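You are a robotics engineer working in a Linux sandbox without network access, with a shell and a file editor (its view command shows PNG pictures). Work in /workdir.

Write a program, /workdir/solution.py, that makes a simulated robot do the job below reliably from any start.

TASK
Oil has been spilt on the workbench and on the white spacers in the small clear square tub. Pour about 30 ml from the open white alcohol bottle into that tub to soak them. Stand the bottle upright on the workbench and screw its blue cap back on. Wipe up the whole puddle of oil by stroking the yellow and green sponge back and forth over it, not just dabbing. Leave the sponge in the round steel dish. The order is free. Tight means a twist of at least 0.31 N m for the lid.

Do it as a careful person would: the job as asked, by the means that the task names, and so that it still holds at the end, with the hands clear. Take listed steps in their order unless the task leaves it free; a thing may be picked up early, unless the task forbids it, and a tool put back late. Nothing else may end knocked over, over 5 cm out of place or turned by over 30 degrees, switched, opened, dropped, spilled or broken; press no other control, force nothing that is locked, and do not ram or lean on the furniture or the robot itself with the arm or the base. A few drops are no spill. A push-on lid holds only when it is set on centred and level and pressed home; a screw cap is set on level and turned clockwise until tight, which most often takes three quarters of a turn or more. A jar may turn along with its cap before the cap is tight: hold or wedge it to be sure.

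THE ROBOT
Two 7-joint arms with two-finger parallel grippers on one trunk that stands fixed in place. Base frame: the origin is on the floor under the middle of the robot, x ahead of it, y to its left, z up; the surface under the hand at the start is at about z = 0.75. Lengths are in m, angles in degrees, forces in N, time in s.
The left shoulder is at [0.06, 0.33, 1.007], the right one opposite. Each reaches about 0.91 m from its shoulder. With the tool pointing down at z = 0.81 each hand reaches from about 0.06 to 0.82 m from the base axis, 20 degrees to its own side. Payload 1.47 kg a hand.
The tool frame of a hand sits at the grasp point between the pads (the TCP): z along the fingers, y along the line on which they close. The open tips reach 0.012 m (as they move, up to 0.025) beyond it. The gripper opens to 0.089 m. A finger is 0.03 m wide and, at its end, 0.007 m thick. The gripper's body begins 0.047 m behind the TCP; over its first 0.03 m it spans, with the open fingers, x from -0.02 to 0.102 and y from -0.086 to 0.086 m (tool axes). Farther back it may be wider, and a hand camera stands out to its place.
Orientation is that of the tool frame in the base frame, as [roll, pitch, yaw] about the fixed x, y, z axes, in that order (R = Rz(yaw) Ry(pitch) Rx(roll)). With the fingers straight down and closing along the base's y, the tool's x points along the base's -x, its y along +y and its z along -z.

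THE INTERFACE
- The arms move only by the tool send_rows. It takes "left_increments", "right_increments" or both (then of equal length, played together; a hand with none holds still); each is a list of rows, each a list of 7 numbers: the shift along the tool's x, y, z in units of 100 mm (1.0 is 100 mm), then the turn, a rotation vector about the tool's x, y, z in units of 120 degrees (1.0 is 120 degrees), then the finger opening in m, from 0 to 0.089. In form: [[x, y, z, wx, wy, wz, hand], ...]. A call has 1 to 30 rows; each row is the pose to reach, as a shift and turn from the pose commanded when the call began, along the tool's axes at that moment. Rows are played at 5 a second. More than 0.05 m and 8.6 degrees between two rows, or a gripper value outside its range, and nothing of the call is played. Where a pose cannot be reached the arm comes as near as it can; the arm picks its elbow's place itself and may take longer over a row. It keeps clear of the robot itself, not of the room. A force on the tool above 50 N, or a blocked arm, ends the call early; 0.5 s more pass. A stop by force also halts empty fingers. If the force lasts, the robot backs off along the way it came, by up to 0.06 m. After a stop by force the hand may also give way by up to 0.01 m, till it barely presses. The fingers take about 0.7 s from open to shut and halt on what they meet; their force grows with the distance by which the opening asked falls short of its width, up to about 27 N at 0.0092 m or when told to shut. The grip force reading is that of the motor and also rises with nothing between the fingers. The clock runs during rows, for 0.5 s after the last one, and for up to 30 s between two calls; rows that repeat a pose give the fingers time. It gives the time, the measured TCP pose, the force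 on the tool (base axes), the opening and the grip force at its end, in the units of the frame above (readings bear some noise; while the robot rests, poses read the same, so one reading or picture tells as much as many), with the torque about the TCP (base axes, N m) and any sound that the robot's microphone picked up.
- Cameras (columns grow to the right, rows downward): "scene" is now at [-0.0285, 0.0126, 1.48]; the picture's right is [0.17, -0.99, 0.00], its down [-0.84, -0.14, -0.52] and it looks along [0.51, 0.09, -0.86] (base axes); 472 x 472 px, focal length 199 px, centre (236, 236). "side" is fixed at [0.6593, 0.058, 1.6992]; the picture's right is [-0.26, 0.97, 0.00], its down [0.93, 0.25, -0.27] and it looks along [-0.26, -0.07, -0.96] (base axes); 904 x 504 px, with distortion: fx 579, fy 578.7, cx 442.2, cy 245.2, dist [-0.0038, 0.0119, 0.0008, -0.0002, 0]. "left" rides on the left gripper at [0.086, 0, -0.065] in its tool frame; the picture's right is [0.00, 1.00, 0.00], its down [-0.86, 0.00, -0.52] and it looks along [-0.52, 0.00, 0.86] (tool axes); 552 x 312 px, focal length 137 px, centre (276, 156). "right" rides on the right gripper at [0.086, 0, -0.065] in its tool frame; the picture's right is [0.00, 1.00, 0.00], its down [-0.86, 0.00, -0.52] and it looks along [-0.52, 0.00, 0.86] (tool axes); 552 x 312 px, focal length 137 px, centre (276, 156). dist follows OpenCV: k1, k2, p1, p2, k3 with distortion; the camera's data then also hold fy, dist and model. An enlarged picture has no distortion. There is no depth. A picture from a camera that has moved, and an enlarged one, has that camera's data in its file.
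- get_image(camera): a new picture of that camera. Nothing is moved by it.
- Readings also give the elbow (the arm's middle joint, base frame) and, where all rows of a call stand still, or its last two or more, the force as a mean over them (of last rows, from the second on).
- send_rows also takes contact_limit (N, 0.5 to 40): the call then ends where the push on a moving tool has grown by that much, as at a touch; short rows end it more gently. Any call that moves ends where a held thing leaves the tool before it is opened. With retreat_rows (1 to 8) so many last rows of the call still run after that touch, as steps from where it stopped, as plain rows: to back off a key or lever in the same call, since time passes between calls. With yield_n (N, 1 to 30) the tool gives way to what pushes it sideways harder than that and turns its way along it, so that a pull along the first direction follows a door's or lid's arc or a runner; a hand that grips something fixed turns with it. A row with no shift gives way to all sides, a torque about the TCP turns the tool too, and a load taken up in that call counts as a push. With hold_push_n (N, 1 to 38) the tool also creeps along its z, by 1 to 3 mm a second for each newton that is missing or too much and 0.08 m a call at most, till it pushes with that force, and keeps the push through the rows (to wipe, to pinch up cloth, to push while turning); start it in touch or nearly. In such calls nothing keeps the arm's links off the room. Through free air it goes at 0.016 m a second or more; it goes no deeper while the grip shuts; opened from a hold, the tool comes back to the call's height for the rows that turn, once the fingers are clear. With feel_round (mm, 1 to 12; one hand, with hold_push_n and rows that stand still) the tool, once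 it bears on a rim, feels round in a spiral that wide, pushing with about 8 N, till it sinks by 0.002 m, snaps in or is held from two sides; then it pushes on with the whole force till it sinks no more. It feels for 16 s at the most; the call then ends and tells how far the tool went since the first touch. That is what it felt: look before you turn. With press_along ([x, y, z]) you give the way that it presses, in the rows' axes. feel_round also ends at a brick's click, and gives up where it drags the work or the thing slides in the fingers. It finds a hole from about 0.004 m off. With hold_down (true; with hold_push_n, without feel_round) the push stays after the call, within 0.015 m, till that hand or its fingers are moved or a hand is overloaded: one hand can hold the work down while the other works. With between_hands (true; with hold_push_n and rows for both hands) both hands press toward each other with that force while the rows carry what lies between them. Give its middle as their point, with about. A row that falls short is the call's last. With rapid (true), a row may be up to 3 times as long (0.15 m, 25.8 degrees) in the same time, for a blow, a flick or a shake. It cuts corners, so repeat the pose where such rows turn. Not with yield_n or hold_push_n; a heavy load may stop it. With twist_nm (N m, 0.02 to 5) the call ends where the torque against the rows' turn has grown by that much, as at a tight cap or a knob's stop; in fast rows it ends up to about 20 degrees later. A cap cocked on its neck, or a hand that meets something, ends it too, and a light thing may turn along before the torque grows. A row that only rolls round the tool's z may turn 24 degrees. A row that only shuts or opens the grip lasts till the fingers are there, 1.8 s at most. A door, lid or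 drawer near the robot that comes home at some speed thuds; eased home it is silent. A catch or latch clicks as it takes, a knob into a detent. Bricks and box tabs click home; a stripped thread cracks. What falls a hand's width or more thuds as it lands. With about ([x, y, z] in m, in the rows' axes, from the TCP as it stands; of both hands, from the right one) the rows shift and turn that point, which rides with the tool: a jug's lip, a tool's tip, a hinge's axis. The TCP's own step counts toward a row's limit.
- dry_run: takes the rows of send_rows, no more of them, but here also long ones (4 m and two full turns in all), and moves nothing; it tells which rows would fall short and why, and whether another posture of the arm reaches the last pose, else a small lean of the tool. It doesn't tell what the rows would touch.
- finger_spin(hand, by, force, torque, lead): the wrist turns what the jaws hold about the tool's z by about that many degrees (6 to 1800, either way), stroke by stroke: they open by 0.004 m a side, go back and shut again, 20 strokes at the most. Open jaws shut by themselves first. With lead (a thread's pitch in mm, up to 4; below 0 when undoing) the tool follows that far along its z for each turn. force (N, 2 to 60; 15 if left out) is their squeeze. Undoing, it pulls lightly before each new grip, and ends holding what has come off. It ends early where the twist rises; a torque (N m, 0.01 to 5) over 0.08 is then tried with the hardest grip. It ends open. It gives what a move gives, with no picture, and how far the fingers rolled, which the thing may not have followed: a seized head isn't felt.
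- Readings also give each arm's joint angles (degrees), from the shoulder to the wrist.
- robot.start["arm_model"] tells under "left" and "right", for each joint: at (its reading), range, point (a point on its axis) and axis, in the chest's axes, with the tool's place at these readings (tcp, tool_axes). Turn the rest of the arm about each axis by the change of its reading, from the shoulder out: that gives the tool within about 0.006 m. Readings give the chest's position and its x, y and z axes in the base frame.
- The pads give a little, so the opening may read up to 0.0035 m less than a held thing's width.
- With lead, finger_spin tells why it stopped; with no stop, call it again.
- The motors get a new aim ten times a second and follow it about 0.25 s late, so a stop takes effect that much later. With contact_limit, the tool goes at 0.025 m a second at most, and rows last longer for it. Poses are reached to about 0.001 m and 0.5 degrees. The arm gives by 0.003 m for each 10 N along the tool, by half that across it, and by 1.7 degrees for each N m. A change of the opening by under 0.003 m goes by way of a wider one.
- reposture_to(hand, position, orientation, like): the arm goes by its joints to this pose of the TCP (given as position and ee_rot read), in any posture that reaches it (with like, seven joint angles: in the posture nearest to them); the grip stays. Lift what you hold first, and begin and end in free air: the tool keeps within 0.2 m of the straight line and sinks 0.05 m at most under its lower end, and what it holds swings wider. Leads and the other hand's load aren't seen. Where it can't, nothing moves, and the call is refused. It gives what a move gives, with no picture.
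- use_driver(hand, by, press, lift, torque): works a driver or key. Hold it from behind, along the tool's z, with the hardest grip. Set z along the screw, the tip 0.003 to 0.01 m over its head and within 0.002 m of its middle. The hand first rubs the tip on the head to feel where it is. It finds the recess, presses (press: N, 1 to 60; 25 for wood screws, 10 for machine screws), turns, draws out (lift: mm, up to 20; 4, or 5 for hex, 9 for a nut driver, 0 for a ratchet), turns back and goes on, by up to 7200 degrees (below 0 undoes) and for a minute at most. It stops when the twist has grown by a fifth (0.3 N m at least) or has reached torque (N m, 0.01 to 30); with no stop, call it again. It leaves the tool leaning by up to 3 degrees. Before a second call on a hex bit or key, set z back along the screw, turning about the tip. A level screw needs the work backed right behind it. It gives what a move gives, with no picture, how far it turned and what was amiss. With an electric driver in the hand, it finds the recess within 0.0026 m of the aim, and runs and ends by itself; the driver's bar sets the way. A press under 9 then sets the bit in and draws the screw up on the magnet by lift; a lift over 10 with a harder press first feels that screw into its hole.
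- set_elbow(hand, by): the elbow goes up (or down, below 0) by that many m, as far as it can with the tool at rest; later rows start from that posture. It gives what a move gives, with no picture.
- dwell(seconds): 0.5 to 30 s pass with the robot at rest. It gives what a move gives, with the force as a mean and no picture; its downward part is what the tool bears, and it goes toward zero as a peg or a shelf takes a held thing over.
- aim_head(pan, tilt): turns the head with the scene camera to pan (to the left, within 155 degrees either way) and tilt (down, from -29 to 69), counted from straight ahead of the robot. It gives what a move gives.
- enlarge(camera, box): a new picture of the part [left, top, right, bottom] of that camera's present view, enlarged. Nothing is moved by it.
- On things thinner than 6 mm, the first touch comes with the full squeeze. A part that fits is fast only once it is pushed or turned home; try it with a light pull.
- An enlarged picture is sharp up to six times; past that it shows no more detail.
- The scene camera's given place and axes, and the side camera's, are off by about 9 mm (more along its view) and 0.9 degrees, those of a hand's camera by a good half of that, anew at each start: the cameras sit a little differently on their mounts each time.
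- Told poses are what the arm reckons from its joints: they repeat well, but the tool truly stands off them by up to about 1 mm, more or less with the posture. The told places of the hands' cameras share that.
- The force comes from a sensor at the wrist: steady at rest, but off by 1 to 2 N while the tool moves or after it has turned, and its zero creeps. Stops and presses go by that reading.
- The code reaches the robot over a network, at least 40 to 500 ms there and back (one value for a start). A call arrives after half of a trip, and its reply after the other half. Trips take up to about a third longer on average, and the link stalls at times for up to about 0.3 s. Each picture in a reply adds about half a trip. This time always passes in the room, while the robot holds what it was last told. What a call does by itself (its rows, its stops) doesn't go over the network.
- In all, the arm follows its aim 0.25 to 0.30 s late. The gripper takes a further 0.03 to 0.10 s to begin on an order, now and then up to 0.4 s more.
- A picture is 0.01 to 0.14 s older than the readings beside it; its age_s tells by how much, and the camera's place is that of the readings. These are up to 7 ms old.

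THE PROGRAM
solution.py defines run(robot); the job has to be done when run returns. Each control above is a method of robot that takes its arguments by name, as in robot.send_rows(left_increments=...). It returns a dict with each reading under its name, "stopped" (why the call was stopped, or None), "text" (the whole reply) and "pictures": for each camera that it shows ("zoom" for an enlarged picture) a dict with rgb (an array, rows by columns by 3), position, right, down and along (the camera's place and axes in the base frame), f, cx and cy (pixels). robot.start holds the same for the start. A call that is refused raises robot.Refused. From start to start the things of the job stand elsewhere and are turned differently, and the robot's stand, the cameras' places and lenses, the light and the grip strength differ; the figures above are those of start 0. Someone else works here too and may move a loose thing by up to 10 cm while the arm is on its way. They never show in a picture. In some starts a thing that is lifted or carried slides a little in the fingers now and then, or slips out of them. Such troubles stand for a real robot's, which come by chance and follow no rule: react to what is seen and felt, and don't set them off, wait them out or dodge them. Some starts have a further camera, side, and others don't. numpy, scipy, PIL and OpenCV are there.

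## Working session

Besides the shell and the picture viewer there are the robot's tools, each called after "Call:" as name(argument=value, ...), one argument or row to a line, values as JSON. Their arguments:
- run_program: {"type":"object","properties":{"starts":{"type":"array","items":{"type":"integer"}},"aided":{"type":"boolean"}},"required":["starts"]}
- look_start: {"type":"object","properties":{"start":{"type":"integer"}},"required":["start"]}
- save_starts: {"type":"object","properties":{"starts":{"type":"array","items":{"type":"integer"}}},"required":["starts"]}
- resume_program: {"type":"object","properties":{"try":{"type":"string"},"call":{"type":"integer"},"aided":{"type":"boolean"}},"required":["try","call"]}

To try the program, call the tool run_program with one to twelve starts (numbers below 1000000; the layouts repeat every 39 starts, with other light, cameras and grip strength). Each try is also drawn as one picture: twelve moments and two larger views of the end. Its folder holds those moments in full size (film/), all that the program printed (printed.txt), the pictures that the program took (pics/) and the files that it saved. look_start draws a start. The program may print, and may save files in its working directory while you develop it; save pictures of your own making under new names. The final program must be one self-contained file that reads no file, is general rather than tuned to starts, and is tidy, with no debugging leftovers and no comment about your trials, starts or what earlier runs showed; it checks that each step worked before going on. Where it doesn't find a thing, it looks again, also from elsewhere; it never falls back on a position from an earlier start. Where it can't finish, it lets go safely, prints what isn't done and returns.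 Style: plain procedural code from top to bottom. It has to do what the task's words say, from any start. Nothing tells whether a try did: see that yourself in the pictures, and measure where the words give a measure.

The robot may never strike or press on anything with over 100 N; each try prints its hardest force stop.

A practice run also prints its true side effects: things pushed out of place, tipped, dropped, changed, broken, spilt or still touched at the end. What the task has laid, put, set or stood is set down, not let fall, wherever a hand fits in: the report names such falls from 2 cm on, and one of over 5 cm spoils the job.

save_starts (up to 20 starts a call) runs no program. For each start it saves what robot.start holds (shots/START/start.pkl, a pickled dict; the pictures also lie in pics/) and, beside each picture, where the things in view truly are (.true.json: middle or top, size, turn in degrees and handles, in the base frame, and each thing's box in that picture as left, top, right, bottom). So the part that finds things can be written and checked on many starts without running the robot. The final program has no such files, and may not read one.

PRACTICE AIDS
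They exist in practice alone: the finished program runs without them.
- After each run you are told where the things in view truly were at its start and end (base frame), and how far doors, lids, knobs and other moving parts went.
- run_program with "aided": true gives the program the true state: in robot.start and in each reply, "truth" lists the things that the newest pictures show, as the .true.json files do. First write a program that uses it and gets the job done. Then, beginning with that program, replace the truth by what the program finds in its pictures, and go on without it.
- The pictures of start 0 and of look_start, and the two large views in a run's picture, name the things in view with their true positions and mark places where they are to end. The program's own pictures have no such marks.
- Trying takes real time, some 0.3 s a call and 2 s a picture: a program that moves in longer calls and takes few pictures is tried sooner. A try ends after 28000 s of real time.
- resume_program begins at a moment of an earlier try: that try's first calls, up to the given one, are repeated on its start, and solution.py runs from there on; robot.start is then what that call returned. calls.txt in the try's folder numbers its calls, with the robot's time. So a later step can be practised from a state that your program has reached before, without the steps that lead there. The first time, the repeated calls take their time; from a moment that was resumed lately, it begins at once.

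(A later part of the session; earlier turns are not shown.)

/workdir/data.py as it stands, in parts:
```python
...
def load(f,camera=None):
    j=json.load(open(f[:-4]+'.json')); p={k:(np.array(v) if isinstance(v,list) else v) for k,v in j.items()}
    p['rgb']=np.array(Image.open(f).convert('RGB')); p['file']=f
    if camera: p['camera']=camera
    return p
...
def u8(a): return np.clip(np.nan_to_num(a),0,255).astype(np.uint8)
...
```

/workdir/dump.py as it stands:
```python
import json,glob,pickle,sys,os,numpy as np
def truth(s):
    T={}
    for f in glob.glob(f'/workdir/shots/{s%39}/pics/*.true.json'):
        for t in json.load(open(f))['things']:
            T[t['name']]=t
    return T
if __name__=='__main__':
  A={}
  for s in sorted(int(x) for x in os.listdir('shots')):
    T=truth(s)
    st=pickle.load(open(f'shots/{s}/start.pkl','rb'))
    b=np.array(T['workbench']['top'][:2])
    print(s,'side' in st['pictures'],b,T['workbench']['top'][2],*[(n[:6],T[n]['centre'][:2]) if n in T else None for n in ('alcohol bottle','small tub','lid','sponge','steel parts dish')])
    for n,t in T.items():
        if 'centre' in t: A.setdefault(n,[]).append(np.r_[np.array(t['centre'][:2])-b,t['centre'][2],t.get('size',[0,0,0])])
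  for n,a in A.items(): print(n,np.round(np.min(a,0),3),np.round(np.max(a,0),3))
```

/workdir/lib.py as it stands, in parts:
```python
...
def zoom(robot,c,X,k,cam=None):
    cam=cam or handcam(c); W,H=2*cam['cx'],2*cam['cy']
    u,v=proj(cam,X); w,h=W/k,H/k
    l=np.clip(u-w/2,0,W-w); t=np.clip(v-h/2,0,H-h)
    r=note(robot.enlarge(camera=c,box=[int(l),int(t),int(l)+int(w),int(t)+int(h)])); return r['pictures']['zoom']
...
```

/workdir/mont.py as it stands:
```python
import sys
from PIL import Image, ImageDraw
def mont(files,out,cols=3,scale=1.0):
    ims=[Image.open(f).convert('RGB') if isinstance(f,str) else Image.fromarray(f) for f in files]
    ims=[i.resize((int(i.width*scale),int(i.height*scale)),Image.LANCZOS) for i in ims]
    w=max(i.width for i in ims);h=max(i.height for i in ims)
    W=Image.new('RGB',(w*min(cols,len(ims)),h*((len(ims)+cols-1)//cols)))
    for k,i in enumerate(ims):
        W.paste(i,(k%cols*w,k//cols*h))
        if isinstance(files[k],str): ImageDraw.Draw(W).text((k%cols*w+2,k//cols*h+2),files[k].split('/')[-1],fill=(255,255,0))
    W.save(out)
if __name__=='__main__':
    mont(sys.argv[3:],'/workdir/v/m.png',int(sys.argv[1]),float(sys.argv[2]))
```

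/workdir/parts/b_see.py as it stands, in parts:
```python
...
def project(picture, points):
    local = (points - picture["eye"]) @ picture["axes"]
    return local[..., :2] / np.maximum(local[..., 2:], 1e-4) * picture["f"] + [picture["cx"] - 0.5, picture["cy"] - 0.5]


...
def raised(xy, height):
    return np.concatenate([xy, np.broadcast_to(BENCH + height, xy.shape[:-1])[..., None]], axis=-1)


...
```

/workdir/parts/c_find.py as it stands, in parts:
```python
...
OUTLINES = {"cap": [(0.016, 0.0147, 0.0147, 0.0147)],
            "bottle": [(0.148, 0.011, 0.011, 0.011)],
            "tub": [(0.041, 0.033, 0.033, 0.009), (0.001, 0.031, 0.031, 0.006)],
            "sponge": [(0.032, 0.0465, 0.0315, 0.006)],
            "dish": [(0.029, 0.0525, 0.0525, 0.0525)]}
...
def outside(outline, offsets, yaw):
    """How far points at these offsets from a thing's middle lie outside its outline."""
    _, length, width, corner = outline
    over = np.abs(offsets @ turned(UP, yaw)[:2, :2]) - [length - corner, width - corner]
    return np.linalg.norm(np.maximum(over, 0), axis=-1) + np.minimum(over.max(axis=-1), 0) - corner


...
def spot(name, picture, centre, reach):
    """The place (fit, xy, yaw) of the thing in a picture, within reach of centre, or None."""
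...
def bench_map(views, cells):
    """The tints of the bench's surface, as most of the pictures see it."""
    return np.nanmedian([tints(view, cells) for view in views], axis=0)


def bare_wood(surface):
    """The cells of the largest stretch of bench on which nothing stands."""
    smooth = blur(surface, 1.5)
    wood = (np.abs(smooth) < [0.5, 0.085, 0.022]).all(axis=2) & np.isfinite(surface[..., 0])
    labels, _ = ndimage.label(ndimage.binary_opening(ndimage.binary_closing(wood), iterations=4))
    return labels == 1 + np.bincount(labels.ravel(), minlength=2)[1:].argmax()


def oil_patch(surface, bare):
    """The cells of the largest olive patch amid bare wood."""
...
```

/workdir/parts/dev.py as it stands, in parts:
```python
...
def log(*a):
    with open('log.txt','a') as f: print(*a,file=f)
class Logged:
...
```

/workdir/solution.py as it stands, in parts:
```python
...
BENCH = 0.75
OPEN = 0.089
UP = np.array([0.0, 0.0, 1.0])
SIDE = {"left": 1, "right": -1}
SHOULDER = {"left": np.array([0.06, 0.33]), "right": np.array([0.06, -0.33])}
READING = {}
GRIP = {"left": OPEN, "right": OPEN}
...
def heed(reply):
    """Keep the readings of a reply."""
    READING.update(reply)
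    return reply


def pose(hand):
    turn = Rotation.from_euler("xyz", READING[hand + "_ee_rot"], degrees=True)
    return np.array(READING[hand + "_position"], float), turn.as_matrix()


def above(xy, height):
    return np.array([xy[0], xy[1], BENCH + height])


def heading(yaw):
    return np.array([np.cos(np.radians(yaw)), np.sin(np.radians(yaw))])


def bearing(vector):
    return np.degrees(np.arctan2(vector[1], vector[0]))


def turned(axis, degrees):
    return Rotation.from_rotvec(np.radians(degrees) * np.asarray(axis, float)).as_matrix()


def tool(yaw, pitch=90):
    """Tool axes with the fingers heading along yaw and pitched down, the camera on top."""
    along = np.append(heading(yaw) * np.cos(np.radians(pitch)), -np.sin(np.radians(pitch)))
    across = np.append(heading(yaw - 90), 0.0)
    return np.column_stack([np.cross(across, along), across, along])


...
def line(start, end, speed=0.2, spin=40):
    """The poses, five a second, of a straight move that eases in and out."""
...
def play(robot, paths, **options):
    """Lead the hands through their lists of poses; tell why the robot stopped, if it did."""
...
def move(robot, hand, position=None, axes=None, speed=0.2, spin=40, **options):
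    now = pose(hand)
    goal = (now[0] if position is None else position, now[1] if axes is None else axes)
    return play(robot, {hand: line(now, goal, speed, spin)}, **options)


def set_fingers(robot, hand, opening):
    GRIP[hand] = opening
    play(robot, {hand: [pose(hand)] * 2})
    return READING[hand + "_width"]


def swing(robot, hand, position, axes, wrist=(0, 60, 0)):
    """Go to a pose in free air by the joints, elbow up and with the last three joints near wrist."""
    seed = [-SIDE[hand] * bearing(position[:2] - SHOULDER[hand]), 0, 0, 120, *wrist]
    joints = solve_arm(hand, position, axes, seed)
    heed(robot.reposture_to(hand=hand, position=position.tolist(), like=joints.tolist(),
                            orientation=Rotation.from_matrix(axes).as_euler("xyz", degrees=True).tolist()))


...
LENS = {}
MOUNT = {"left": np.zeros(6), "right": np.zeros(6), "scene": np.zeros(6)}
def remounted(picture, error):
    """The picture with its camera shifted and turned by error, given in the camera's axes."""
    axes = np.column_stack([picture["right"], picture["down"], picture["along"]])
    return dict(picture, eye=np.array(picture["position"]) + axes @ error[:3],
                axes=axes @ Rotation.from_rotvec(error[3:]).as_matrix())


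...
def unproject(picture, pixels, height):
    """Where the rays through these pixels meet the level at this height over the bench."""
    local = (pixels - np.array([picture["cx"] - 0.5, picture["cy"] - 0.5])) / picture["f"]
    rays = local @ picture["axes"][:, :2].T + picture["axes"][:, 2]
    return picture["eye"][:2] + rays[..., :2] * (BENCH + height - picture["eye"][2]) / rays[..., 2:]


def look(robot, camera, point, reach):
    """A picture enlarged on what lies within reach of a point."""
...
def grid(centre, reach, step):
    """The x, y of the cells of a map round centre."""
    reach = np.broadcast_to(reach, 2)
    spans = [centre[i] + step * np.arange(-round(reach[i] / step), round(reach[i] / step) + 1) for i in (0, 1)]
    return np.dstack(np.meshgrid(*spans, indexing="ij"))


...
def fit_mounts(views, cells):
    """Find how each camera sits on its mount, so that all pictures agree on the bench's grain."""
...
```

View /workdir/v/m.png

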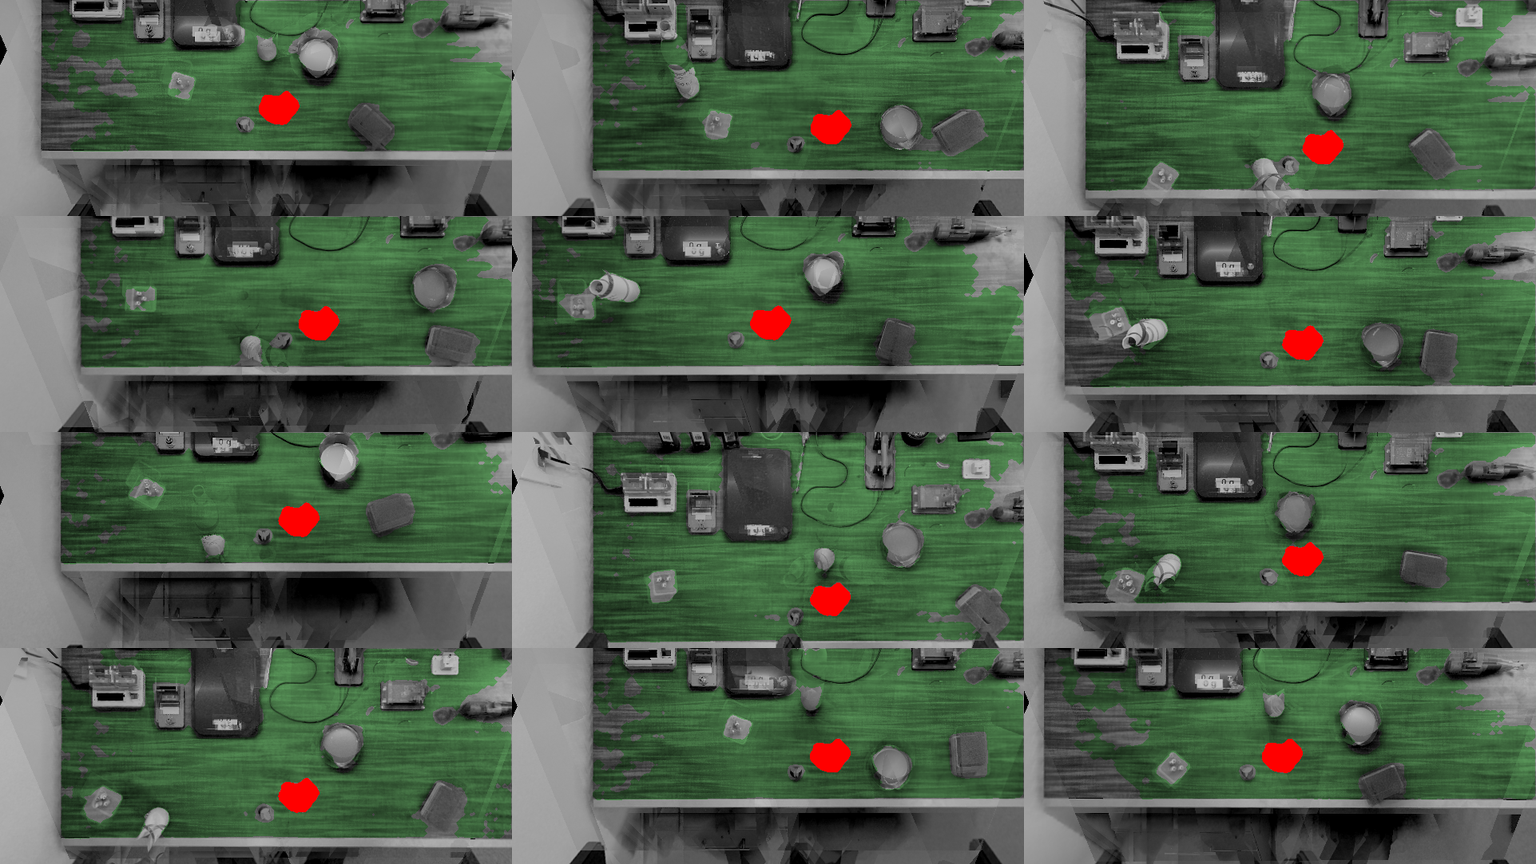

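```bash
cd /workdir && python3 - <<'E'
s=open('parts/c_find.py').read()
s=s.replace("wood = (np.abs(smooth) < [0.5, 0.085, 0.022])","wood = (np.abs(smooth + [0.1, 0.04, 0.005]) < [0.6, 0.125, 0.027])")
open('parts/c_find.py','w').write(s)
E
cat > parts/d_survey.py <<'E'


# ---------------------------------------------------------------- knowing where things are

WHERE = {}
BENCH_MAP = {}
SOLIDS = dict(OUTLINES, bottle=[(0.152, 0.016, 0.016, 0.016), (0.115, 0.027, 0.027, 0.027)])


def rest_pose(hand):
    return above((0.53, 0.24 * SIDE[hand]), 0.35), tool(0, 80)


def park(robot, hand):
    """Raise the hand over everything on the bench and take it out of the head camera's way."""
    position, _ = pose(hand)
    if position[2] < BENCH + 0.22:
        move(robot, hand, above(position, 0.24))
    if np.linalg.norm(position - rest_pose(hand)[0]) > 0.01:
        swing(robot, hand, *rest_pose(hand))


def overview(robot):
    """Pictures of the bench's front part from the head and from the parked hands."""
    return ([look(robot, "scene", above((0.57, y), 0.03), 0.27) for y in (0.36, 0.03, -0.3)]
            + [look(robot, hand, above((0.57, 0.24 * SIDE[hand]), 0), 0.28) for hand in SIDE])


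def search(name, views):
    """Note the thing's best place in these pictures; tell whether there is one."""
    middles = [unproject(view, np.array(view["rgb"].shape[1::-1]) / 2, 0.03) for view in views]
    places = [place for place in (spot(name, view, middle, 0.25) for view, middle in zip(views, middles)) if place]
    if places:
        WHERE[name] = max(places, key=lambda place: place[0])[1:]
    return bool(places)


def search_again(robot, name):
    """Look for a lost thing all over the bench, with the free hands' cameras at several places."""
    free = [hand for hand in SIDE if GRIP[hand] > 0.05]
    for hand in free:
        park(robot, hand)
    for shift in ((0, 0, 0), (0.08, 0.08, -0.04), (-0.08, -0.1, -0.04)):
        for hand in free:
            move(robot, hand, rest_pose(hand)[0] + shift)
        if search(name, overview(robot)):
            return
    raise RuntimeError(f"the {name} is nowhere to be seen")


def has_moved(robot, name, *cameras):
    """Look at a thing again and note its place; tell whether it was not where it was taken to be."""
    xy, (height, size, _, _) = WHERE[name][0], OUTLINES[name][0]
    for camera in cameras + ("scene",):
        for reach in (0.02, 0.13):
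            place = spot(name, look(robot, camera, above(xy, height), size + reach + 0.025), xy, reach)
            if place:
                WHERE[name] = place[1:]
                return np.linalg.norm(place[1] - xy) > 0.008
    search_again(robot, name)
    return True


def survey(robot):
    """Calibrate the cameras on the bench's grain, then map the bench and find all the things."""
    heed(robot.aim_head(pan=0, tilt=52))
    LENS.update(robot.start["pictures"], scene=remounted(robot.get_image(camera="scene")["pictures"]["scene"], np.zeros(6)))
    for hand in ("right", "left"):
        swing(robot, hand, above(rest_pose(hand)[0], 0.27), tool(-70))
    views = [look(robot, hand, above(pose(hand)[0], 0), 0.2) for hand in SIDE]
    play(robot, {hand: line(pose(hand), (pose(hand)[0], pose(hand)[1] @ turned(UP, -140)), spin=90) for hand in SIDE})
    views += [look(robot, hand, above(pose(hand)[0], 0), 0.2) for hand in SIDE]
    play(robot, {hand: line(pose(hand), rest_pose(hand)) for hand in SIDE})
    views = overview(robot) + views
    fit_mounts(views, grid((0.55, 0), (0.3, 0.6), 0.0012))

    cells = grid((0.55, 0.06), (0.27, 0.64), 0.002)
    surface = bench_map(views, cells)
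    bare = bare_wood(surface)
    BENCH_MAP.update(cells=cells, bare=bare, oil=cells[oil_patch(surface, bare)], wall=cells[bare][:, 1].max() + 0.02)
    for name in OUTLINES:
        if not search(name, views[:5]) and not search(name, views[5:]):
            search_again(robot, name)


def box_points(low, high):
    return np.stack(np.meshgrid(*np.linspace(low, high, 5).T), axis=-1).reshape(-1, 3)


def hand_points(position, axes, opening):
    """Points that fill the fingers, the gripper's body, its camera and the wrist."""
    half = opening / 2
    boxes = [box_points((-0.015, -half - 0.014, -0.03), (0.015, half + 0.014, 0.025)),
             box_points((-0.025, -half - 0.042, -0.12), (0.025, half + 0.042, -0.03)),
             box_points((0.03, -0.023, -0.1), (0.11, 0.023, -0.055)),
             box_points((-0.05, -0.045, -0.28), (0.05, 0.045, -0.085))]
    return position + np.vstack(boxes) @ axes.T


def clearance(points, *ignored):
    """The least gap between these points and the wall or the things on the bench."""
    gaps = [np.maximum(outside(solid, points[:, :2] - xy, yaw), points[:, 2] - BENCH - solid[0]).min()
            for name, (xy, yaw) in WHERE.items() if name not in ignored for solid in SOLIDS[name]]
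    return min(gaps + [BENCH_MAP["wall"] - points[:, 1].max()])
E
cat > parts/e_pour.py <<'E'


# ---------------------------------------------------------------- pouring

BOTTLE_HEIGHT = 0.148
GRASP_HEIGHT = 0.08
GRASP_PITCH = 35
CARRY_HEIGHT = GRASP_HEIGHT + 0.056
LIP = tool(0, GRASP_PITCH).T @ [0.011, 0, BOTTLE_HEIGHT - GRASP_HEIGHT]


def side_grasp(xy):
    """Axes of the left hand for a bottle standing at xy; the nearer it is, the more they come from the side."""
    reach, hand_length, least_wrist = np.linalg.norm(xy - SHOULDER["left"]), 0.246, 0.23
    slant = np.degrees(np.arccos(min(1, (reach ** 2 + hand_length ** 2 - least_wrist ** 2) / (2 * reach * hand_length))))
    return tool(bearing(xy - SHOULDER["left"]) + max(20, slant), GRASP_PITCH)


def holds_bottle():
    return 0.048 < READING["left_width"] < 0.058


def tuck_elbow(robot):
    if READING["left_elbow"][1] > BENCH_MAP["wall"] - 0.15:
        heed(robot.set_elbow(hand="left", by=0.1))


def pick_bottle(robot):
    """Take the bottle round its body with the left hand and lift it."""
    for _ in range(8):
        xy = WHERE["bottle"][0]
        swing(robot, "left", above(xy, GRASP_HEIGHT + 0.17), side_grasp(xy), wrist=(0, -30, 0))
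        move(robot, "left", above(xy, GRASP_HEIGHT + 0.115))
        if has_moved(robot, "bottle", "left"):
            move(robot, "left", above(pose("left")[0], GRASP_HEIGHT + 0.19))
            continue
        xy = WHERE["bottle"][0]
        if not move(robot, "left", above(xy, GRASP_HEIGHT), side_grasp(xy), contact_limit=5):
            set_fingers(robot, "left", 0)
            if holds_bottle():
                move(robot, "left", above(xy, CARRY_HEIGHT), side_grasp(xy), speed=0.08)
            if holds_bottle():
                return
        release_bottle(robot)
    raise RuntimeError("the bottle could not be picked up")


def release_bottle(robot):
    set_fingers(robot, "left", OPEN)
    move(robot, "left", above(pose("left")[0], GRASP_HEIGHT + 0.17), speed=0.15)


def pouring_pose(tilt):
    """The left hand's pose with the bottle tipped forward; from 60 degrees on its lip is over the tub."""
    tub = WHERE["tub"][0]
    axes = tool(0, GRASP_PITCH + tilt)
    cos, sin = heading(tilt)
    height = 0.016 * sin + max(0.05 + 0.045 * cos, np.interp(tilt, (60, 75), (0.056, 0.028)) + BOTTLE_HEIGHT * cos)
    ahead = np.interp(tilt, (20, 60), (max(tub[0], 0.52), tub[0] - 0.008))
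    return above((ahead, tub[1]), height) - axes @ LIP, axes


def tip(robot, start, end, rate):
    """Tip the bottle from one tilt to another, at rate degrees a second."""
    tilts = np.linspace(start, end, int(5 * abs(end - start) / rate) + 2)[1:]
    play(robot, {"left": [pouring_pose(tilt) for tilt in tilts]})


def watch_tub(robot):
    """Bring the right hand's camera low beside the tub."""
    xy = WHERE["tub"][0] - 0.24 * heading(80)
    swing(robot, "right", above(xy, 0.16), tool(75, 30), wrist=(60, 40, -100))
    move(robot, "right", above(xy, 0.07))


def holding_pose(xy, slant, back=0.0):
    """The right hand's pose round a bottle at xy, its camera underneath, or so far back on its way there."""
    yaw = bearing(xy - SHOULDER["right"]) + slant
    return above(xy - (0.005 + back) * heading(yaw), 0.069 + 0.4 * back), tool(yaw, 30) @ turned(UP, 180)


def holding_room(xy):
    """The best (clearance, slant) for the right hand's way to a bottle at xy."""
    def room(slant):
        points = np.vstack([hand_points(*holding_pose(xy, slant, back), OPEN) for back in (0, 0.045)])
        return min(0.025, clearance(points, "bottle", "cap")) - 1e-4 * abs(slant + 15)
    return max((room(slant), slant) for slant in (-15, 0, 15))


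def standing_place():
    """A free place for the bottle where both hands reach it and where it is in the way of nothing."""
    cells, bare = BENCH_MAP["cells"], BENCH_MAP["bare"]
    free = 0.002 * ndimage.distance_transform_edt(bare | (np.linalg.norm(cells - WHERE["bottle"][0], axis=2) < 0.04))
    places = []
    for xy, room in zip(cells[::6, ::6].reshape(-1, 2), free[::6, ::6].ravel()):
        left, right = (np.linalg.norm(xy - SHOULDER[hand]) for hand in SIDE)
        if room < 0.035 or not 0.5 < right < 0.83 or not 0.32 < left < 0.66:
            continue
        apart = {name: np.linalg.norm(xy - place[0]) for name, place in WHERE.items()}
        gaps = [room - 0.03, holding_room(xy)[0] + 0.005, apart["tub"] - 0.075, apart["cap"] - 0.085,
                apart["sponge"] - 0.13, apart["dish"] - 0.12, np.linalg.norm(BENCH_MAP["oil"] - xy, axis=1).min(initial=1) - 0.105]
        places.append((min(gaps) - 0.03 * abs(right - 0.64) - 0.03 * abs(left - 0.48), *xy))
    return np.array(max(places)[1:]) if places else WHERE["bottle"][0]


def stand_bottle(robot):
    """Set the upright bottle down on the bench and let it go."""
    xy = standing_place()
    move(robot, "left", above(xy, CARRY_HEIGHT), side_grasp(xy), speed=0.15, spin=30)
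    if holds_bottle():
        move(robot, "left", above(xy, GRASP_HEIGHT + 0.02), side_grasp(xy), speed=0.08)
        move(robot, "left", above(xy, GRASP_HEIGHT - 0.008), speed=0.012, contact_limit=3)
    WHERE["bottle"] = pose("left")[0][:2], 0
    release_bottle(robot)
E
cat > parts/s2.py <<'E'
def weigh(robot):
    c=BENCH_MAP['cells'][BENCH_MAP['bare']]; bench=np.array([c[:,0].min()+0.378,c[:,1].max()-0.698]); bench=np.round((bench-[0.02,0])/0.05)*0.05+[0.02,0]
    xy=bench+[-0.03,0.285]; R=tool(0,35)
    move(robot,'left',above(xy,CARRY_HEIGHT),R,speed=0.15)
    move(robot,'left',above(xy,0.11),R,speed=0.1)
    move(robot,'left',above(xy,0.09),R,speed=0.012,contact_limit=3)
    set_fingers(robot,'left',0.075); robot.dwell(seconds=0.6)
    p=look(robot,'right',above(bench+[-0.095,0.285],0.018),0.03); cv2.imwrite('scale%d.png'%robot.n,p['rgb'][...,::-1])
    set_fingers(robot,'left',0)
    move(robot,'left',above(xy,CARRY_HEIGHT),R,speed=0.08)
def run(robot):
    robot=Logged(robot)
    heed(robot.start)
    survey(robot); log(WHERE,MOUNT)
    import pickle; pickle.dump((MOUNT,WOOD),open('mount.pkl','wb'))
    pick_bottle(robot); log(WHERE)
    move(robot,'right',above((0.68,-0.1),0.2))
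    weigh(robot)
    move(robot,'left',*pouring_pose(0),speed=0.15,spin=30)
    tip(robot,0,60,20); tuck_elbow(robot)
    watch_tub(robot)
    log(has_moved(robot,'tub','left'),WHERE['tub'])
    log(has_moved(robot,'tub','right'),WHERE['tub'])
    tip(robot,60,72,8); tuck_elbow(robot)
    see=lambda: look(robot,'right',above(WHERE['tub'][0],0.028),0.055)
    t=72; see()
    for n in (78,80,81,82,83,84,85,86):
        tip(robot,t,n,3); t=n; robot.dwell(seconds=1.5); log('tilt',t); see()
        if t>=82:
            robot.dwell(seconds=3); see()
        if t in (84,86):
            tip(robot,t,t-6,10); t-=6; see(); robot.dwell(seconds=2); see(); look(robot,'left',above(WHERE['tub'][0],0.02),0.06)
    tip(robot,t,0,25)
    see()
    move(robot,'right',above(pose('right')[0],0.2)); swing(robot,'right',above((0.68,-0.1),0.2),tool(0,80))
    weigh(robot)
    stand_bottle(robot)
E
cat > mk.sh <<'E'
#!/bin/sh
cd /workdir/parts; cat [a-h]_*.py dev.py $1.py > ../solution.py; python3 -m py_compile ../solution.py
E
chmod +x mk.sh; ./mk.sh s2
```

```text
(no output)
```

Call:
run_program(
  starts=[4,9],
)

```text
start 4: the program ran to its end; ended at 234 s after 103 calls; force stops 0; side effects: none; picture: runs/013_start4/film.png
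truly, at the start (base frame, m): alcohol bottle middle [0.393, 0.303, 0.824], turned -71.0 degrees; small tub middle [0.435, 0.432, 0.771], turned 151.0 degrees; workbench top [0.72, -0.15, 0.75], turned -90.0 degrees; sponge middle [0.431, -0.4, 0.766]; steel parts dish middle [0.576, -0.152, 0.765], turned 25.0 degrees; lid middle [0.41, 0.04, 0.758], turned -90.0 degrees; bench scale tare button middle [0.624, 0.08, 0.769], slid to -0.0 (shut 0.0, open 0.002); checker button middle [0.632, 0.272, 0.768], slid to -0.0 (shut 0.0, open 0.002); pack checker middle [0.666, 0.272, 0.769], turned -90.0 degrees; iron cord middle [0.717, -0.06, 0.757]
truly, at the end (base frame, m): alcohol bottle middle [0.495, 0.139, 0.824], turned -109.0 degrees; small tub middle [0.435, 0.432, 0.771], turned 151.0 degrees; workbench top [0.72, -0.15, 0.75], turned -90.0 degrees; sponge middle [0.431, -0.4, 0.766]; steel parts dish middle [0.576, -0.152, 0.765], turned 25.0 degrees; iron cord middle [0.717, -0.06, 0.757]; soldering iron middle [0.821, -0.17, 0.792], turned -90.0 degrees; iron stand middle [0.81, -0.17, 0.779], turned -90.0 degrees; soldering station switch middle [0.9, -0.035, 0.844], slid to 0.0 (shut 0.0, open 0.01); heat dial middle [0.861, -0.062, 0.777], turned to 0.0 degrees (shut 0.0, open 180.0); bench scale tare button middle [0.624, 0.08, 0.769], slid to -0.0 (shut 0.0, open 0.002); flux brush middle [0.792, 0.025, 0.754], turned -8.0 degrees; lid middle [0.41, 0.04, 0.758], turned -90.0 degrees; green motor driver board middle [0.7, -0.305, 0.775], turned -90.0 degrees; board holder middle [0.7, -0.305, 0.763], turned -90.0 degrees; checker button middle [0.632, 0.272, 0.768], slid to -0.0 (shut 0.0, open 0.002)
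truly, parts that move: bench scale tare button slides from 0 (shut) to 2 (open) mm: -0 at the start, -0 to -0 on the way, -0 at the end; checker button slides from 0 (shut) to 2 (open) mm: -0 at the start, -0 to -0 on the way, -0 at the end; sprung jaw of the board holder slides from 0 (shut) to 14 (open) mm: 3.8 at the start, 3.8 to 3.8 on the way, 3.8 at the end; rotary tool switch slides from 0 (shut) to 10 (open) mm: 0 at the start, 0 to 0 on the way, 0 at the end; charger switch slides from 0 (shut) to 10 (open) mm: 0 at the start, 0 to 0 on the way, 0 at the end; top drawer unit drawer slides from 0 (shut) to 455 (open) mm: 0 at the start, 0 to 0 on the way, 0 at the end; soldering station switch slides from 0 (shut) to 10 (open) mm: 0 at the start, 0 to 0 on the way, 0 at the end; heat dial turns from 0 (shut) to 180 (open) degrees: 0 at the start, 0 to 0 on the way, 0 at the end
solution.py:338: RuntimeWarning: All-NaN slice encountered
  return np.nanmedian([tints(view, cells) for view in views], axis=0)

start 9: the program ran to its end; ended at 182 s after 99 calls; force stops 0; side effects: none; picture: runs/013_start9/film.png
truly, at the start (base frame, m): alcohol bottle middle [0.673, 0.073, 0.824], turned -166.0 degrees; small tub middle [0.521, 0.322, 0.771], turned 49.0 degrees; workbench top [0.82, -0.05, 0.75], turned -90.0 degrees; sponge middle [0.483, -0.196, 0.766]; steel parts dish middle [0.628, -0.138, 0.765], turned -55.0 degrees; lid middle [0.51, 0.14, 0.758], turned -90.0 degrees; nylon spacer middle [0.522, 0.305, 0.76], turned 49.0 degrees; nylon spacer middle [0.52, 0.323, 0.76], turned 49.0 degrees; nylon spacer middle [0.538, 0.323, 0.76], turned 49.0 degrees
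truly, at the end (base frame, m): alcohol bottle middle [0.642, 0.224, 0.824], turned -154.0 degrees; small tub middle [0.521, 0.322, 0.771], turned 49.0 degrees; workbench top [0.82, -0.05, 0.75], turned -90.0 degrees; sponge middle [0.483, -0.196, 0.766]; steel parts dish middle [0.628, -0.138, 0.765], turned -55.0 degrees; wire offcut middle [0.764, -0.126, 0.751], turned -33.0 degrees; wire offcut middle [0.735, -0.21, 0.751], turned -69.0 degrees; green motor driver board middle [0.8, -0.205, 0.775], turned -90.0 degrees; bench scale tare button middle [0.724, 0.18, 0.769], slid to -0.0 (shut 0.0, open 0.002); board holder middle [0.8, -0.205, 0.763], turned -90.0 degrees; sprung jaw of the board holder middle [0.8, -0.243, 0.769], slid to 0.0038 (shut 0.0, open 0.014); soldering iron middle [0.921, -0.07, 0.792], turned -90.0 degrees; iron cord middle [0.817, 0.04, 0.757]; nylon spacer middle [0.538, 0.323, 0.76], turned 49.0 degrees; nylon spacer middle [0.522, 0.305, 0.76], turned 49.0 degrees; wire offcut middle [0.874, -0.139, 0.751], turned -19.0 degrees
truly, parts that move: rotary tool switch slides from 0 (shut) to 10 (open) mm: 0 at the start, 0 to 0 on the way, 0 at the end; sprung jaw of the board holder slides from 0 (shut) to 14 (open) mm: 3.8 at the start, 3.8 to 3.8 on the way, 3.8 at the end; bench scale tare button slides from 0 (shut) to 2 (open) mm: -0 at the start, -0 to -0 on the way, -0 at the end; checker button slides from 0 (shut) to 2 (open) mm: -0 at the start, -0 to -0 on the way, -0 at the end; heat dial turns from 0 (shut) to 180 (open) degrees: 0 at the start, 0 to 0 on the way, 0 at the end; charger switch slides from 0 (shut) to 10 (open) mm: 0 at the start, 0 to 0 on the way, 0 at the end
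solution.py:338: RuntimeWarning: All-NaN slice encountered
  return np.nanmedian([tints(view, cells) for view in views], axis=0)
```

```bash
cd /workdir; cat > lg.py <<'E'
import sys,re
a,b=int(sys.argv[2]),int(sys.argv[3]); n=0
for l in open(sys.argv[1]+'/log.txt'):
    m=re.match(r'#(\d+)',l)
    if m: n=int(m[1])
    if a<=n<=b and 'dwell' not in l and ('enlarge' not in l or len(sys.argv)>4):
        l=re.sub(r'(\d\.\d{3})\d+',r'\1',l.rstrip()) if len(sys.argv)<5 else l.rstrip()
        print(l.replace(', ',' ').replace('send_ ','').replace('array','').replace('np.int64','').replace('[0.','[.').replace(' 0.',' .')[:230])
E
python3 lg.py runs/013_start4 15 48; ls runs/013_start4 runs/013_start4/pics | grep png | tr '\n' ' '; python3 - <<'E'
import glob
from mont import mont
from PIL import Image
import numpy as np
fs=sorted(glob.glob('runs/013_start4/pics/*zoom.png'))
sel=[fs[i] for i in (13,15,16,17,18,19,20,21,22,23,24,25,26,27,28,29,30,31,32,33) if i<len(fs)]
ims=[np.array(Image.open(f))[:,110:440] for f in sel]+[np.array(Image.open(f))[:,110:440] for s in (4,9) for f in sorted(glob.glob(f'runs/013_start{s}/scale*.png'))]
mont(ims,'v/m.png',6,0.85); print([f[-12:-9] for f in sel])
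E
```

```text
{'cap': (([.404 .039]) 0) 'bottle': (([.407 .306]) 0) 'tub': (([.431 .428]) (61)) 'sponge': (([ .430 -0.393]) (151)) 'dish': (([ .584 -0.159]) 0)} {'left': ([ .002 -0.005 -0.004 -0.     -0.008 -0.003]) 'right': ([ .002  .002  -0.0
#16 repos  t 57.4 L [.407 .306 1.0] [179.6 -55.0 37.5] F [.8 -2.1 3.7] Mz .13 w .088 .0 q [9 -11 34 147 115 -54 -53] el_y .302
#17  t 59.0 L [.406 .307 .945] [179.7 -55.0 37.6] F [.4 -1.8 3.8] Mz .07 w .088 .1 q [9 -2 38 154 104 -55 -33] el_y .292
#19  t 61.5 L [.406 .307 1.020] [179.6 -54.9 37.5] F [.6 -1.9 3.9] Mz .09 w .088 .1 q [9 -14 33 144 119 -55 -59] el_y .306
#20 repos  t 62.9 L [.395 .303 .999] [179.6 -54.9 38.9] F [.5 -1.7 3.9] Mz .07 w .088 .0 q [10 -12 36 147 117 -56 -52] el_y .303
#21  t 64.5 L [.394 .304 .945] [179.6 -54.9 39.0] F [.3 -2.1 3.9] Mz .1 w .088 .0 q [10 -2 39 154 107 -57 -33] el_y .292
#23 {'contact_limit': 5} t 71.0 L [.395 .304 .830] [-179.7 -55.2 38.4] F [.1 .1 .2] Mz .0 w .088 .1 q [15 28 32 159 83 -70 1] el_y .255
#24  t 73.1 L [.395 .304 .830] [-179.7 -55.2 38.5] F [-0.1 .0 .3] Mz .0 w .052 26.8 q [15 28 32 159 83 -70 1] el_y .255
#25  t 75.2 L [.394 .303 .886] [-179.6 -55.2 38.4] F [-0.2 -0.1 -2.0] Mz -0.02 w .052 26.7 q [13 12 37 158 94 -63 -13] el_y .275
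{'cap': (([.404 .039]) 0) 'bottle': (([.394 .303]) 0) 'tub': (([.431 .428]) (61)) 'sponge': (([ .430 -0.393]) (151)) 'dish': (([ .584 -0.159]) 0)}
#26  t 77.9 R [.679 -0.099 .949] [180.0 -9.9 -0.2] F [-0.2 3.1 -0.7] Mz -0.02 w .088 .0 q [17 32 5 78 -7 60 25] el_y -0.266
#27  t 81.5 L [.690 .135 .886] [179.1 -54.7 .8] F [-0.1 .3 -1.3] Mz -0.05 w .052 27.1 q [11 37 24 109 61 -39 -48] el_y .266
#28  t 83.2 L [.689 .136 .859] [-180.0 -55.2 .1] F [-0.2 .1 -1.6] Mz -0.02 w .052 27.1 q [9 41 26 110 55 -43 -45] el_y .269
#29 {'contact_limit': 3} t 85.9 L [.690 .134 .848] [-179.9 -55.2 .1] F [-0.3 -0.2 -0.2] Mz .02 w .052 27.1 q [9 43 26 109 54 -43 -43] el_y .268 stopped in row 9 (left hand): the force on the tool changed by as much as was asked; t
#30  t 87.5 L [.690 .135 .848] [-179.9 -55.2 .1] F [.0 .0 .1] Mz .01 w .074 .0 q [9 42 26 110 54 -43 -43] el_y .267
#33  t 91.8 L [.690 .135 .848] [-180.0 -55.2 .1] F [.2 .2 .3] Mz -0.03 w .052 27.5 q [9 42 26 110 54 -43 -43] el_y .268
#34  t 93.6 L [.689 .134 .886] [-180.0 -54.8 -0.3] F [.3 .1 -1.6] Mz -0.01 w .052 27.8 q [10 37 25 109 61 -39 -49] el_y .268
#35  t 97.3 L [.507 .428 .886] [-179.6 -54.8 -0.5] F [-0.1 -0.4 -1.9] Mz .05 w .052 28.0 q [-52 8 25 162 -29 -44 1] el_y .387
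#36  t 101.6 L [.360 .428 .869] [-180.0 4.7 .5] F [.6 -0.7 -2.7] Mz .05 w .052 26.8 q [2 11 -22 121 -176 -51 158] el_y .345
#37 repos  t 106.1 R [.389 .192 .910] [179.9 -60.0 75.2] F [1.0 3.1 -0.1] Mz .09 w .088 .0 q [56 16 0 119 129 21 -141] el_y -0.219
#38  t 108.0 R [.39 .192 .819] [179.9 -60.0 75.2] F [1.3 3.2 -0.2] Mz .12 w .088 .0 q [57 27 -2 118 141 30 -155] el_y -0.178
False (([.435 .431]) (61))
False (([.435 .434]) (61))
#41  t 113.5 L [.358 .433 .833] [179.9 17.0 -0.3] F [1.2 -0.3 -2.9] Mz .06 w .052 26.9 q [15 30 -39 113 -165 -59 147] el_y .313
#43  t 117.5 L [.358 .434 .821] [179.9 23.3 .0] F [.8 -0.6 -3.2] Mz .05 w .052 26.2 q [20 40 -48 108 -158 -65 141] el_y .291
tilt 78
#46  t 122.6 L [.358 .434 .823] [-179.6 24.8 .2] F [.9 -0.2 -3.3] Mz .07 w .052 26.9 q [20 42 -48 107 -159 -67 142] el_y .289
tilt 80
film.png scale32.png scale96.png 000_left.png 000_right.png 000_scene.png 000_side.png 002_scene.png 006_zoom.png 007_zoom.png 010_zoom.png 011_zoom.png 013_zoom.png 015_zoom.png 016_zoom.png 017_zoom.png 018_zoom.png 022_zoom.png 027_zoom.png 041_zoom.png 050_zoom.png 051_zoom.png 054_zoom.png 058_zoom.png 061_zoom.png 065_zoom.png 069_zoom.png 071_zoom.png 075_zoom.png 077_zoom.png 081_zoom.png 083_zoom.png 085_zoom.png 088_zoom.png 089_zoom.png 092_zoom.png 095_zoom.png 098_zoom.png 101_zoom.png 103_zoom.png 105_zoom.png 106_zoom.png 109_zoom.png 118_zoom.png ['051', '058', '061', '065', '069', '071', '075', '077', '081', '083', '085', '088', '089', '092', '095', '098', '101', '103', '105', '106']
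```

View /workdir/v/m.png

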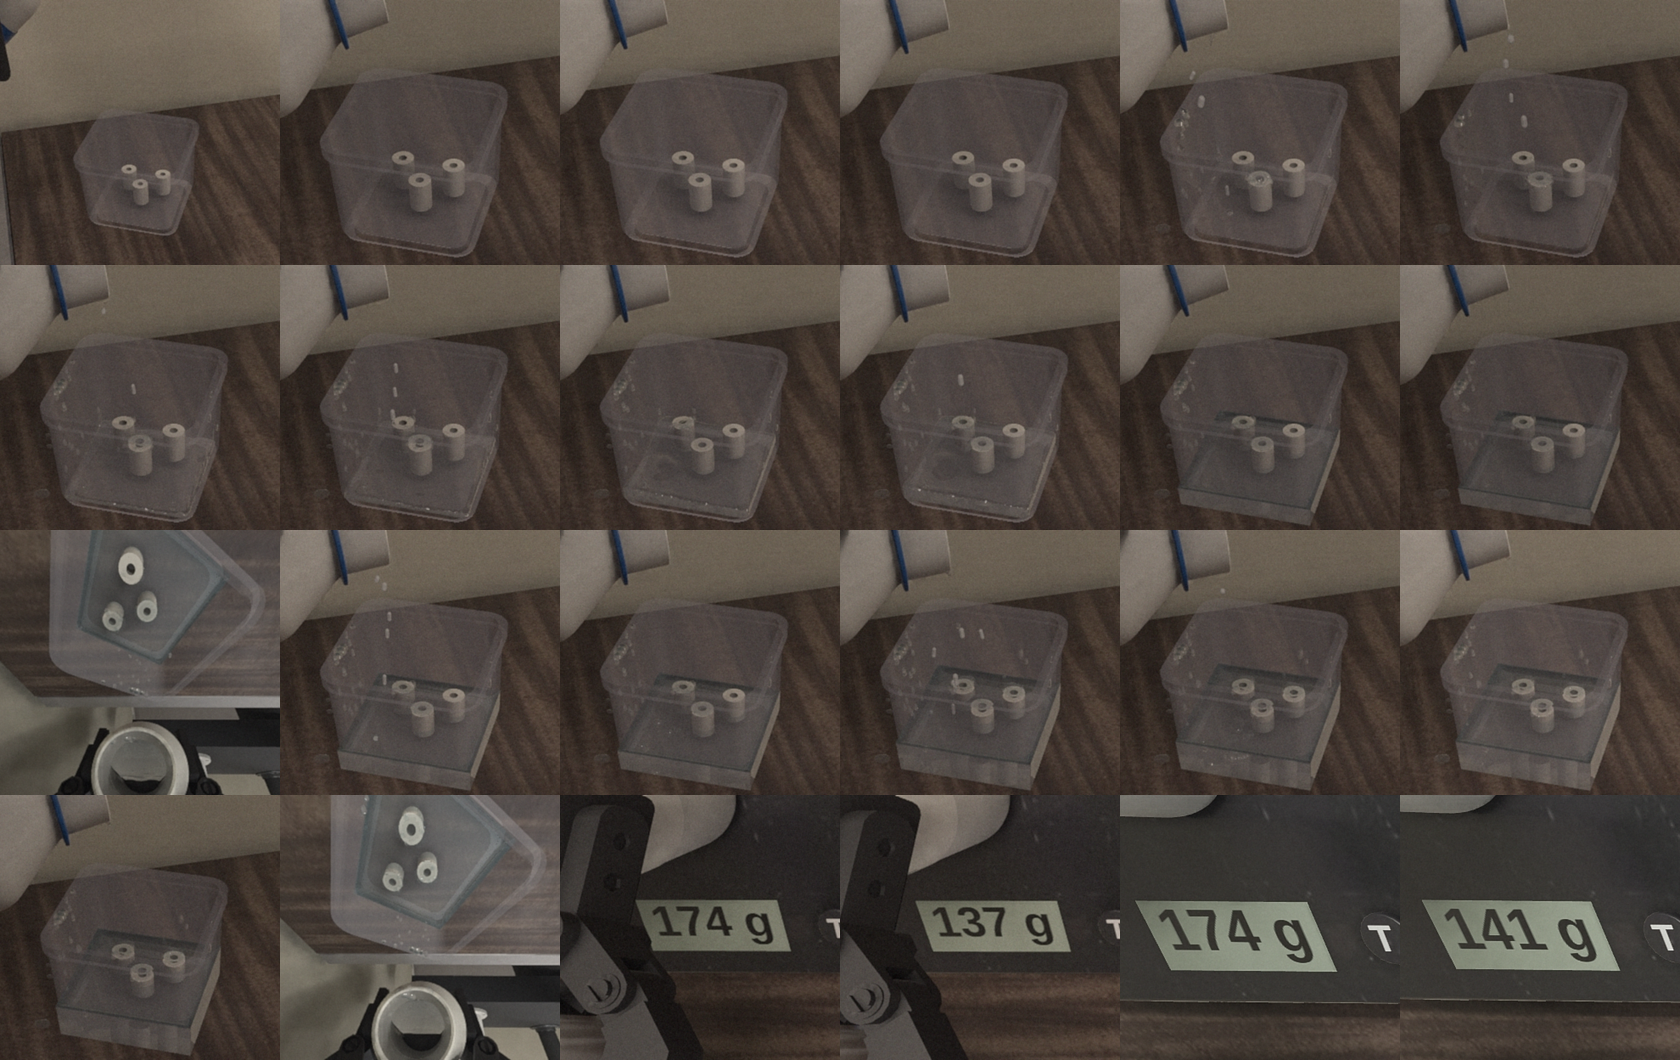

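```bash
cd /workdir && python3 lg.py runs/013_start9 29 36 | cut -c1-150; cat >> data.py <<'E'
def zooms(d,env):
    """all enlarged pictures of a logged run: (call number, picture)"""
    import re
    a,b=pickle.load(open(d+'/mount.pkl','rb'))[:2]; env['MOUNT'].update(a); env['WOOD'].update(b)
    calls=[re.match(r"#(\d+) enlarge \{'camera': '(\w+)'",l) for l in open(d+'/log.txt')]; calls=[(int(m[1]),m[2]) for m in calls if m]
    fs=sorted(glob.glob(d+'/pics/*zoom.png'))
    return [(n,env['remounted'](load(f,c),a[c])) for (n,c),f in zip(calls,fs)]
def src(): return ''.join(open(f).read() for f in sorted(glob.glob('/workdir/parts/[a-h]_*.py')))
import warnings; warnings.simplefilter('ignore')
E
cat > t6.py <<'E'
from data import *
exec(src())
ims=[]
for s,first in ((4,42),(9,38)):
    Z=[(n,p) for n,p in zooms(f'runs/013_start{s}',globals()) if n>=first and p['camera']=='right'][:-1]
    t=truth(s)['small tub']; ref=Z[1][1]
    fit,xy,yaw=spot('tub',ref,np.array(t['centre'][:2]),0.01); print(s,fit,xy,yaw,t['centre'],t['yaw']%90)
    for n,p in (Z[11],Z[-2]):
        d=(np.log(p['rgb']+4.)-np.log(ref['rgb']+4.))@TINTS; d=cv2.GaussianBlur(d,(0,0),1.2); d-=np.median(d,(0,1))
        a=np.repeat(u8(128+400*d[...,:1]),3,2); b=np.repeat(u8(128+1200*(d[...,2:]+0.5*d[...,1:2])),3,2)
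        sq=np.array([[1,1],[1,-1],[-1,-1],[-1,1]])*0.03@turned(UP,yaw)[:2,:2].T+xy
        for h in (0,0.005,0.01,0.015):
            for q in project(p,raised(sq,h)): cv2.circle(a,tuple(int(round(x)) for x in q),1,(255,0,0),-1)
        ims+=[a[110:,140:400],b[110:,140:400]]
mont(ims,'v/m.png',4,1.6)
E
python3 t6.py
```

```text
#29  t 72.2 L [.789 .234 .848] [-179.9 -55.0 .0] F [-0.1 .1 -0.1] Mz -0.02 w .052 27.0 q [11 46 4 99 35 -24 -27] el_y .277
#30  t 73.7 L [.790 .235 .886] [-179.9 -55.0 .0] F [.2 .1 -1.7] Mz -0.01 w .052 28.0 q [15 41 0 100 39 -19 -28] el_y .269
#31  t 76.7 L [.508 .324 .884] [179.3 -55.0 .3] F [.2 .4 -1.9] Mz -0.04 w .052 27.8 q [-17 6 18 166 2 -47 -2] el_y .337
#32  t 80.5 L [.444 .323 .87] [180.0 4.9 .0] F [.5 -0.1 -1.8] Mz .01 w .052 27.7 q [16 -4 -15 138 -1 51 2] el_y .336
#33 repos  t 84.4 R [.474 .086 .910] [-179.5 -59.9 74.8] F [-0.2 -0.1 -0.2] Mz .08 w .088 .0 q [38 12 0 125 109 33 -132] el_y -0.258
#34  t 86.0 R [.474 .087 .82] [-179.9 -60.0 74.9] F [.2 -0.4 -0.4] Mz .14 w .088 .1 q [37 24 0 123 121 38 -148] el_y -0.227
False (([.520 .322]) (49))
False (([.520 .324]) (49))
4 0.40043223 [0.4354 0.4344] 61 [0.435, 0.432, 0.771] 61.0
9 0.4681905 [0.5204 0.3244] 49 [0.521, 0.322, 0.771] 49.0
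```

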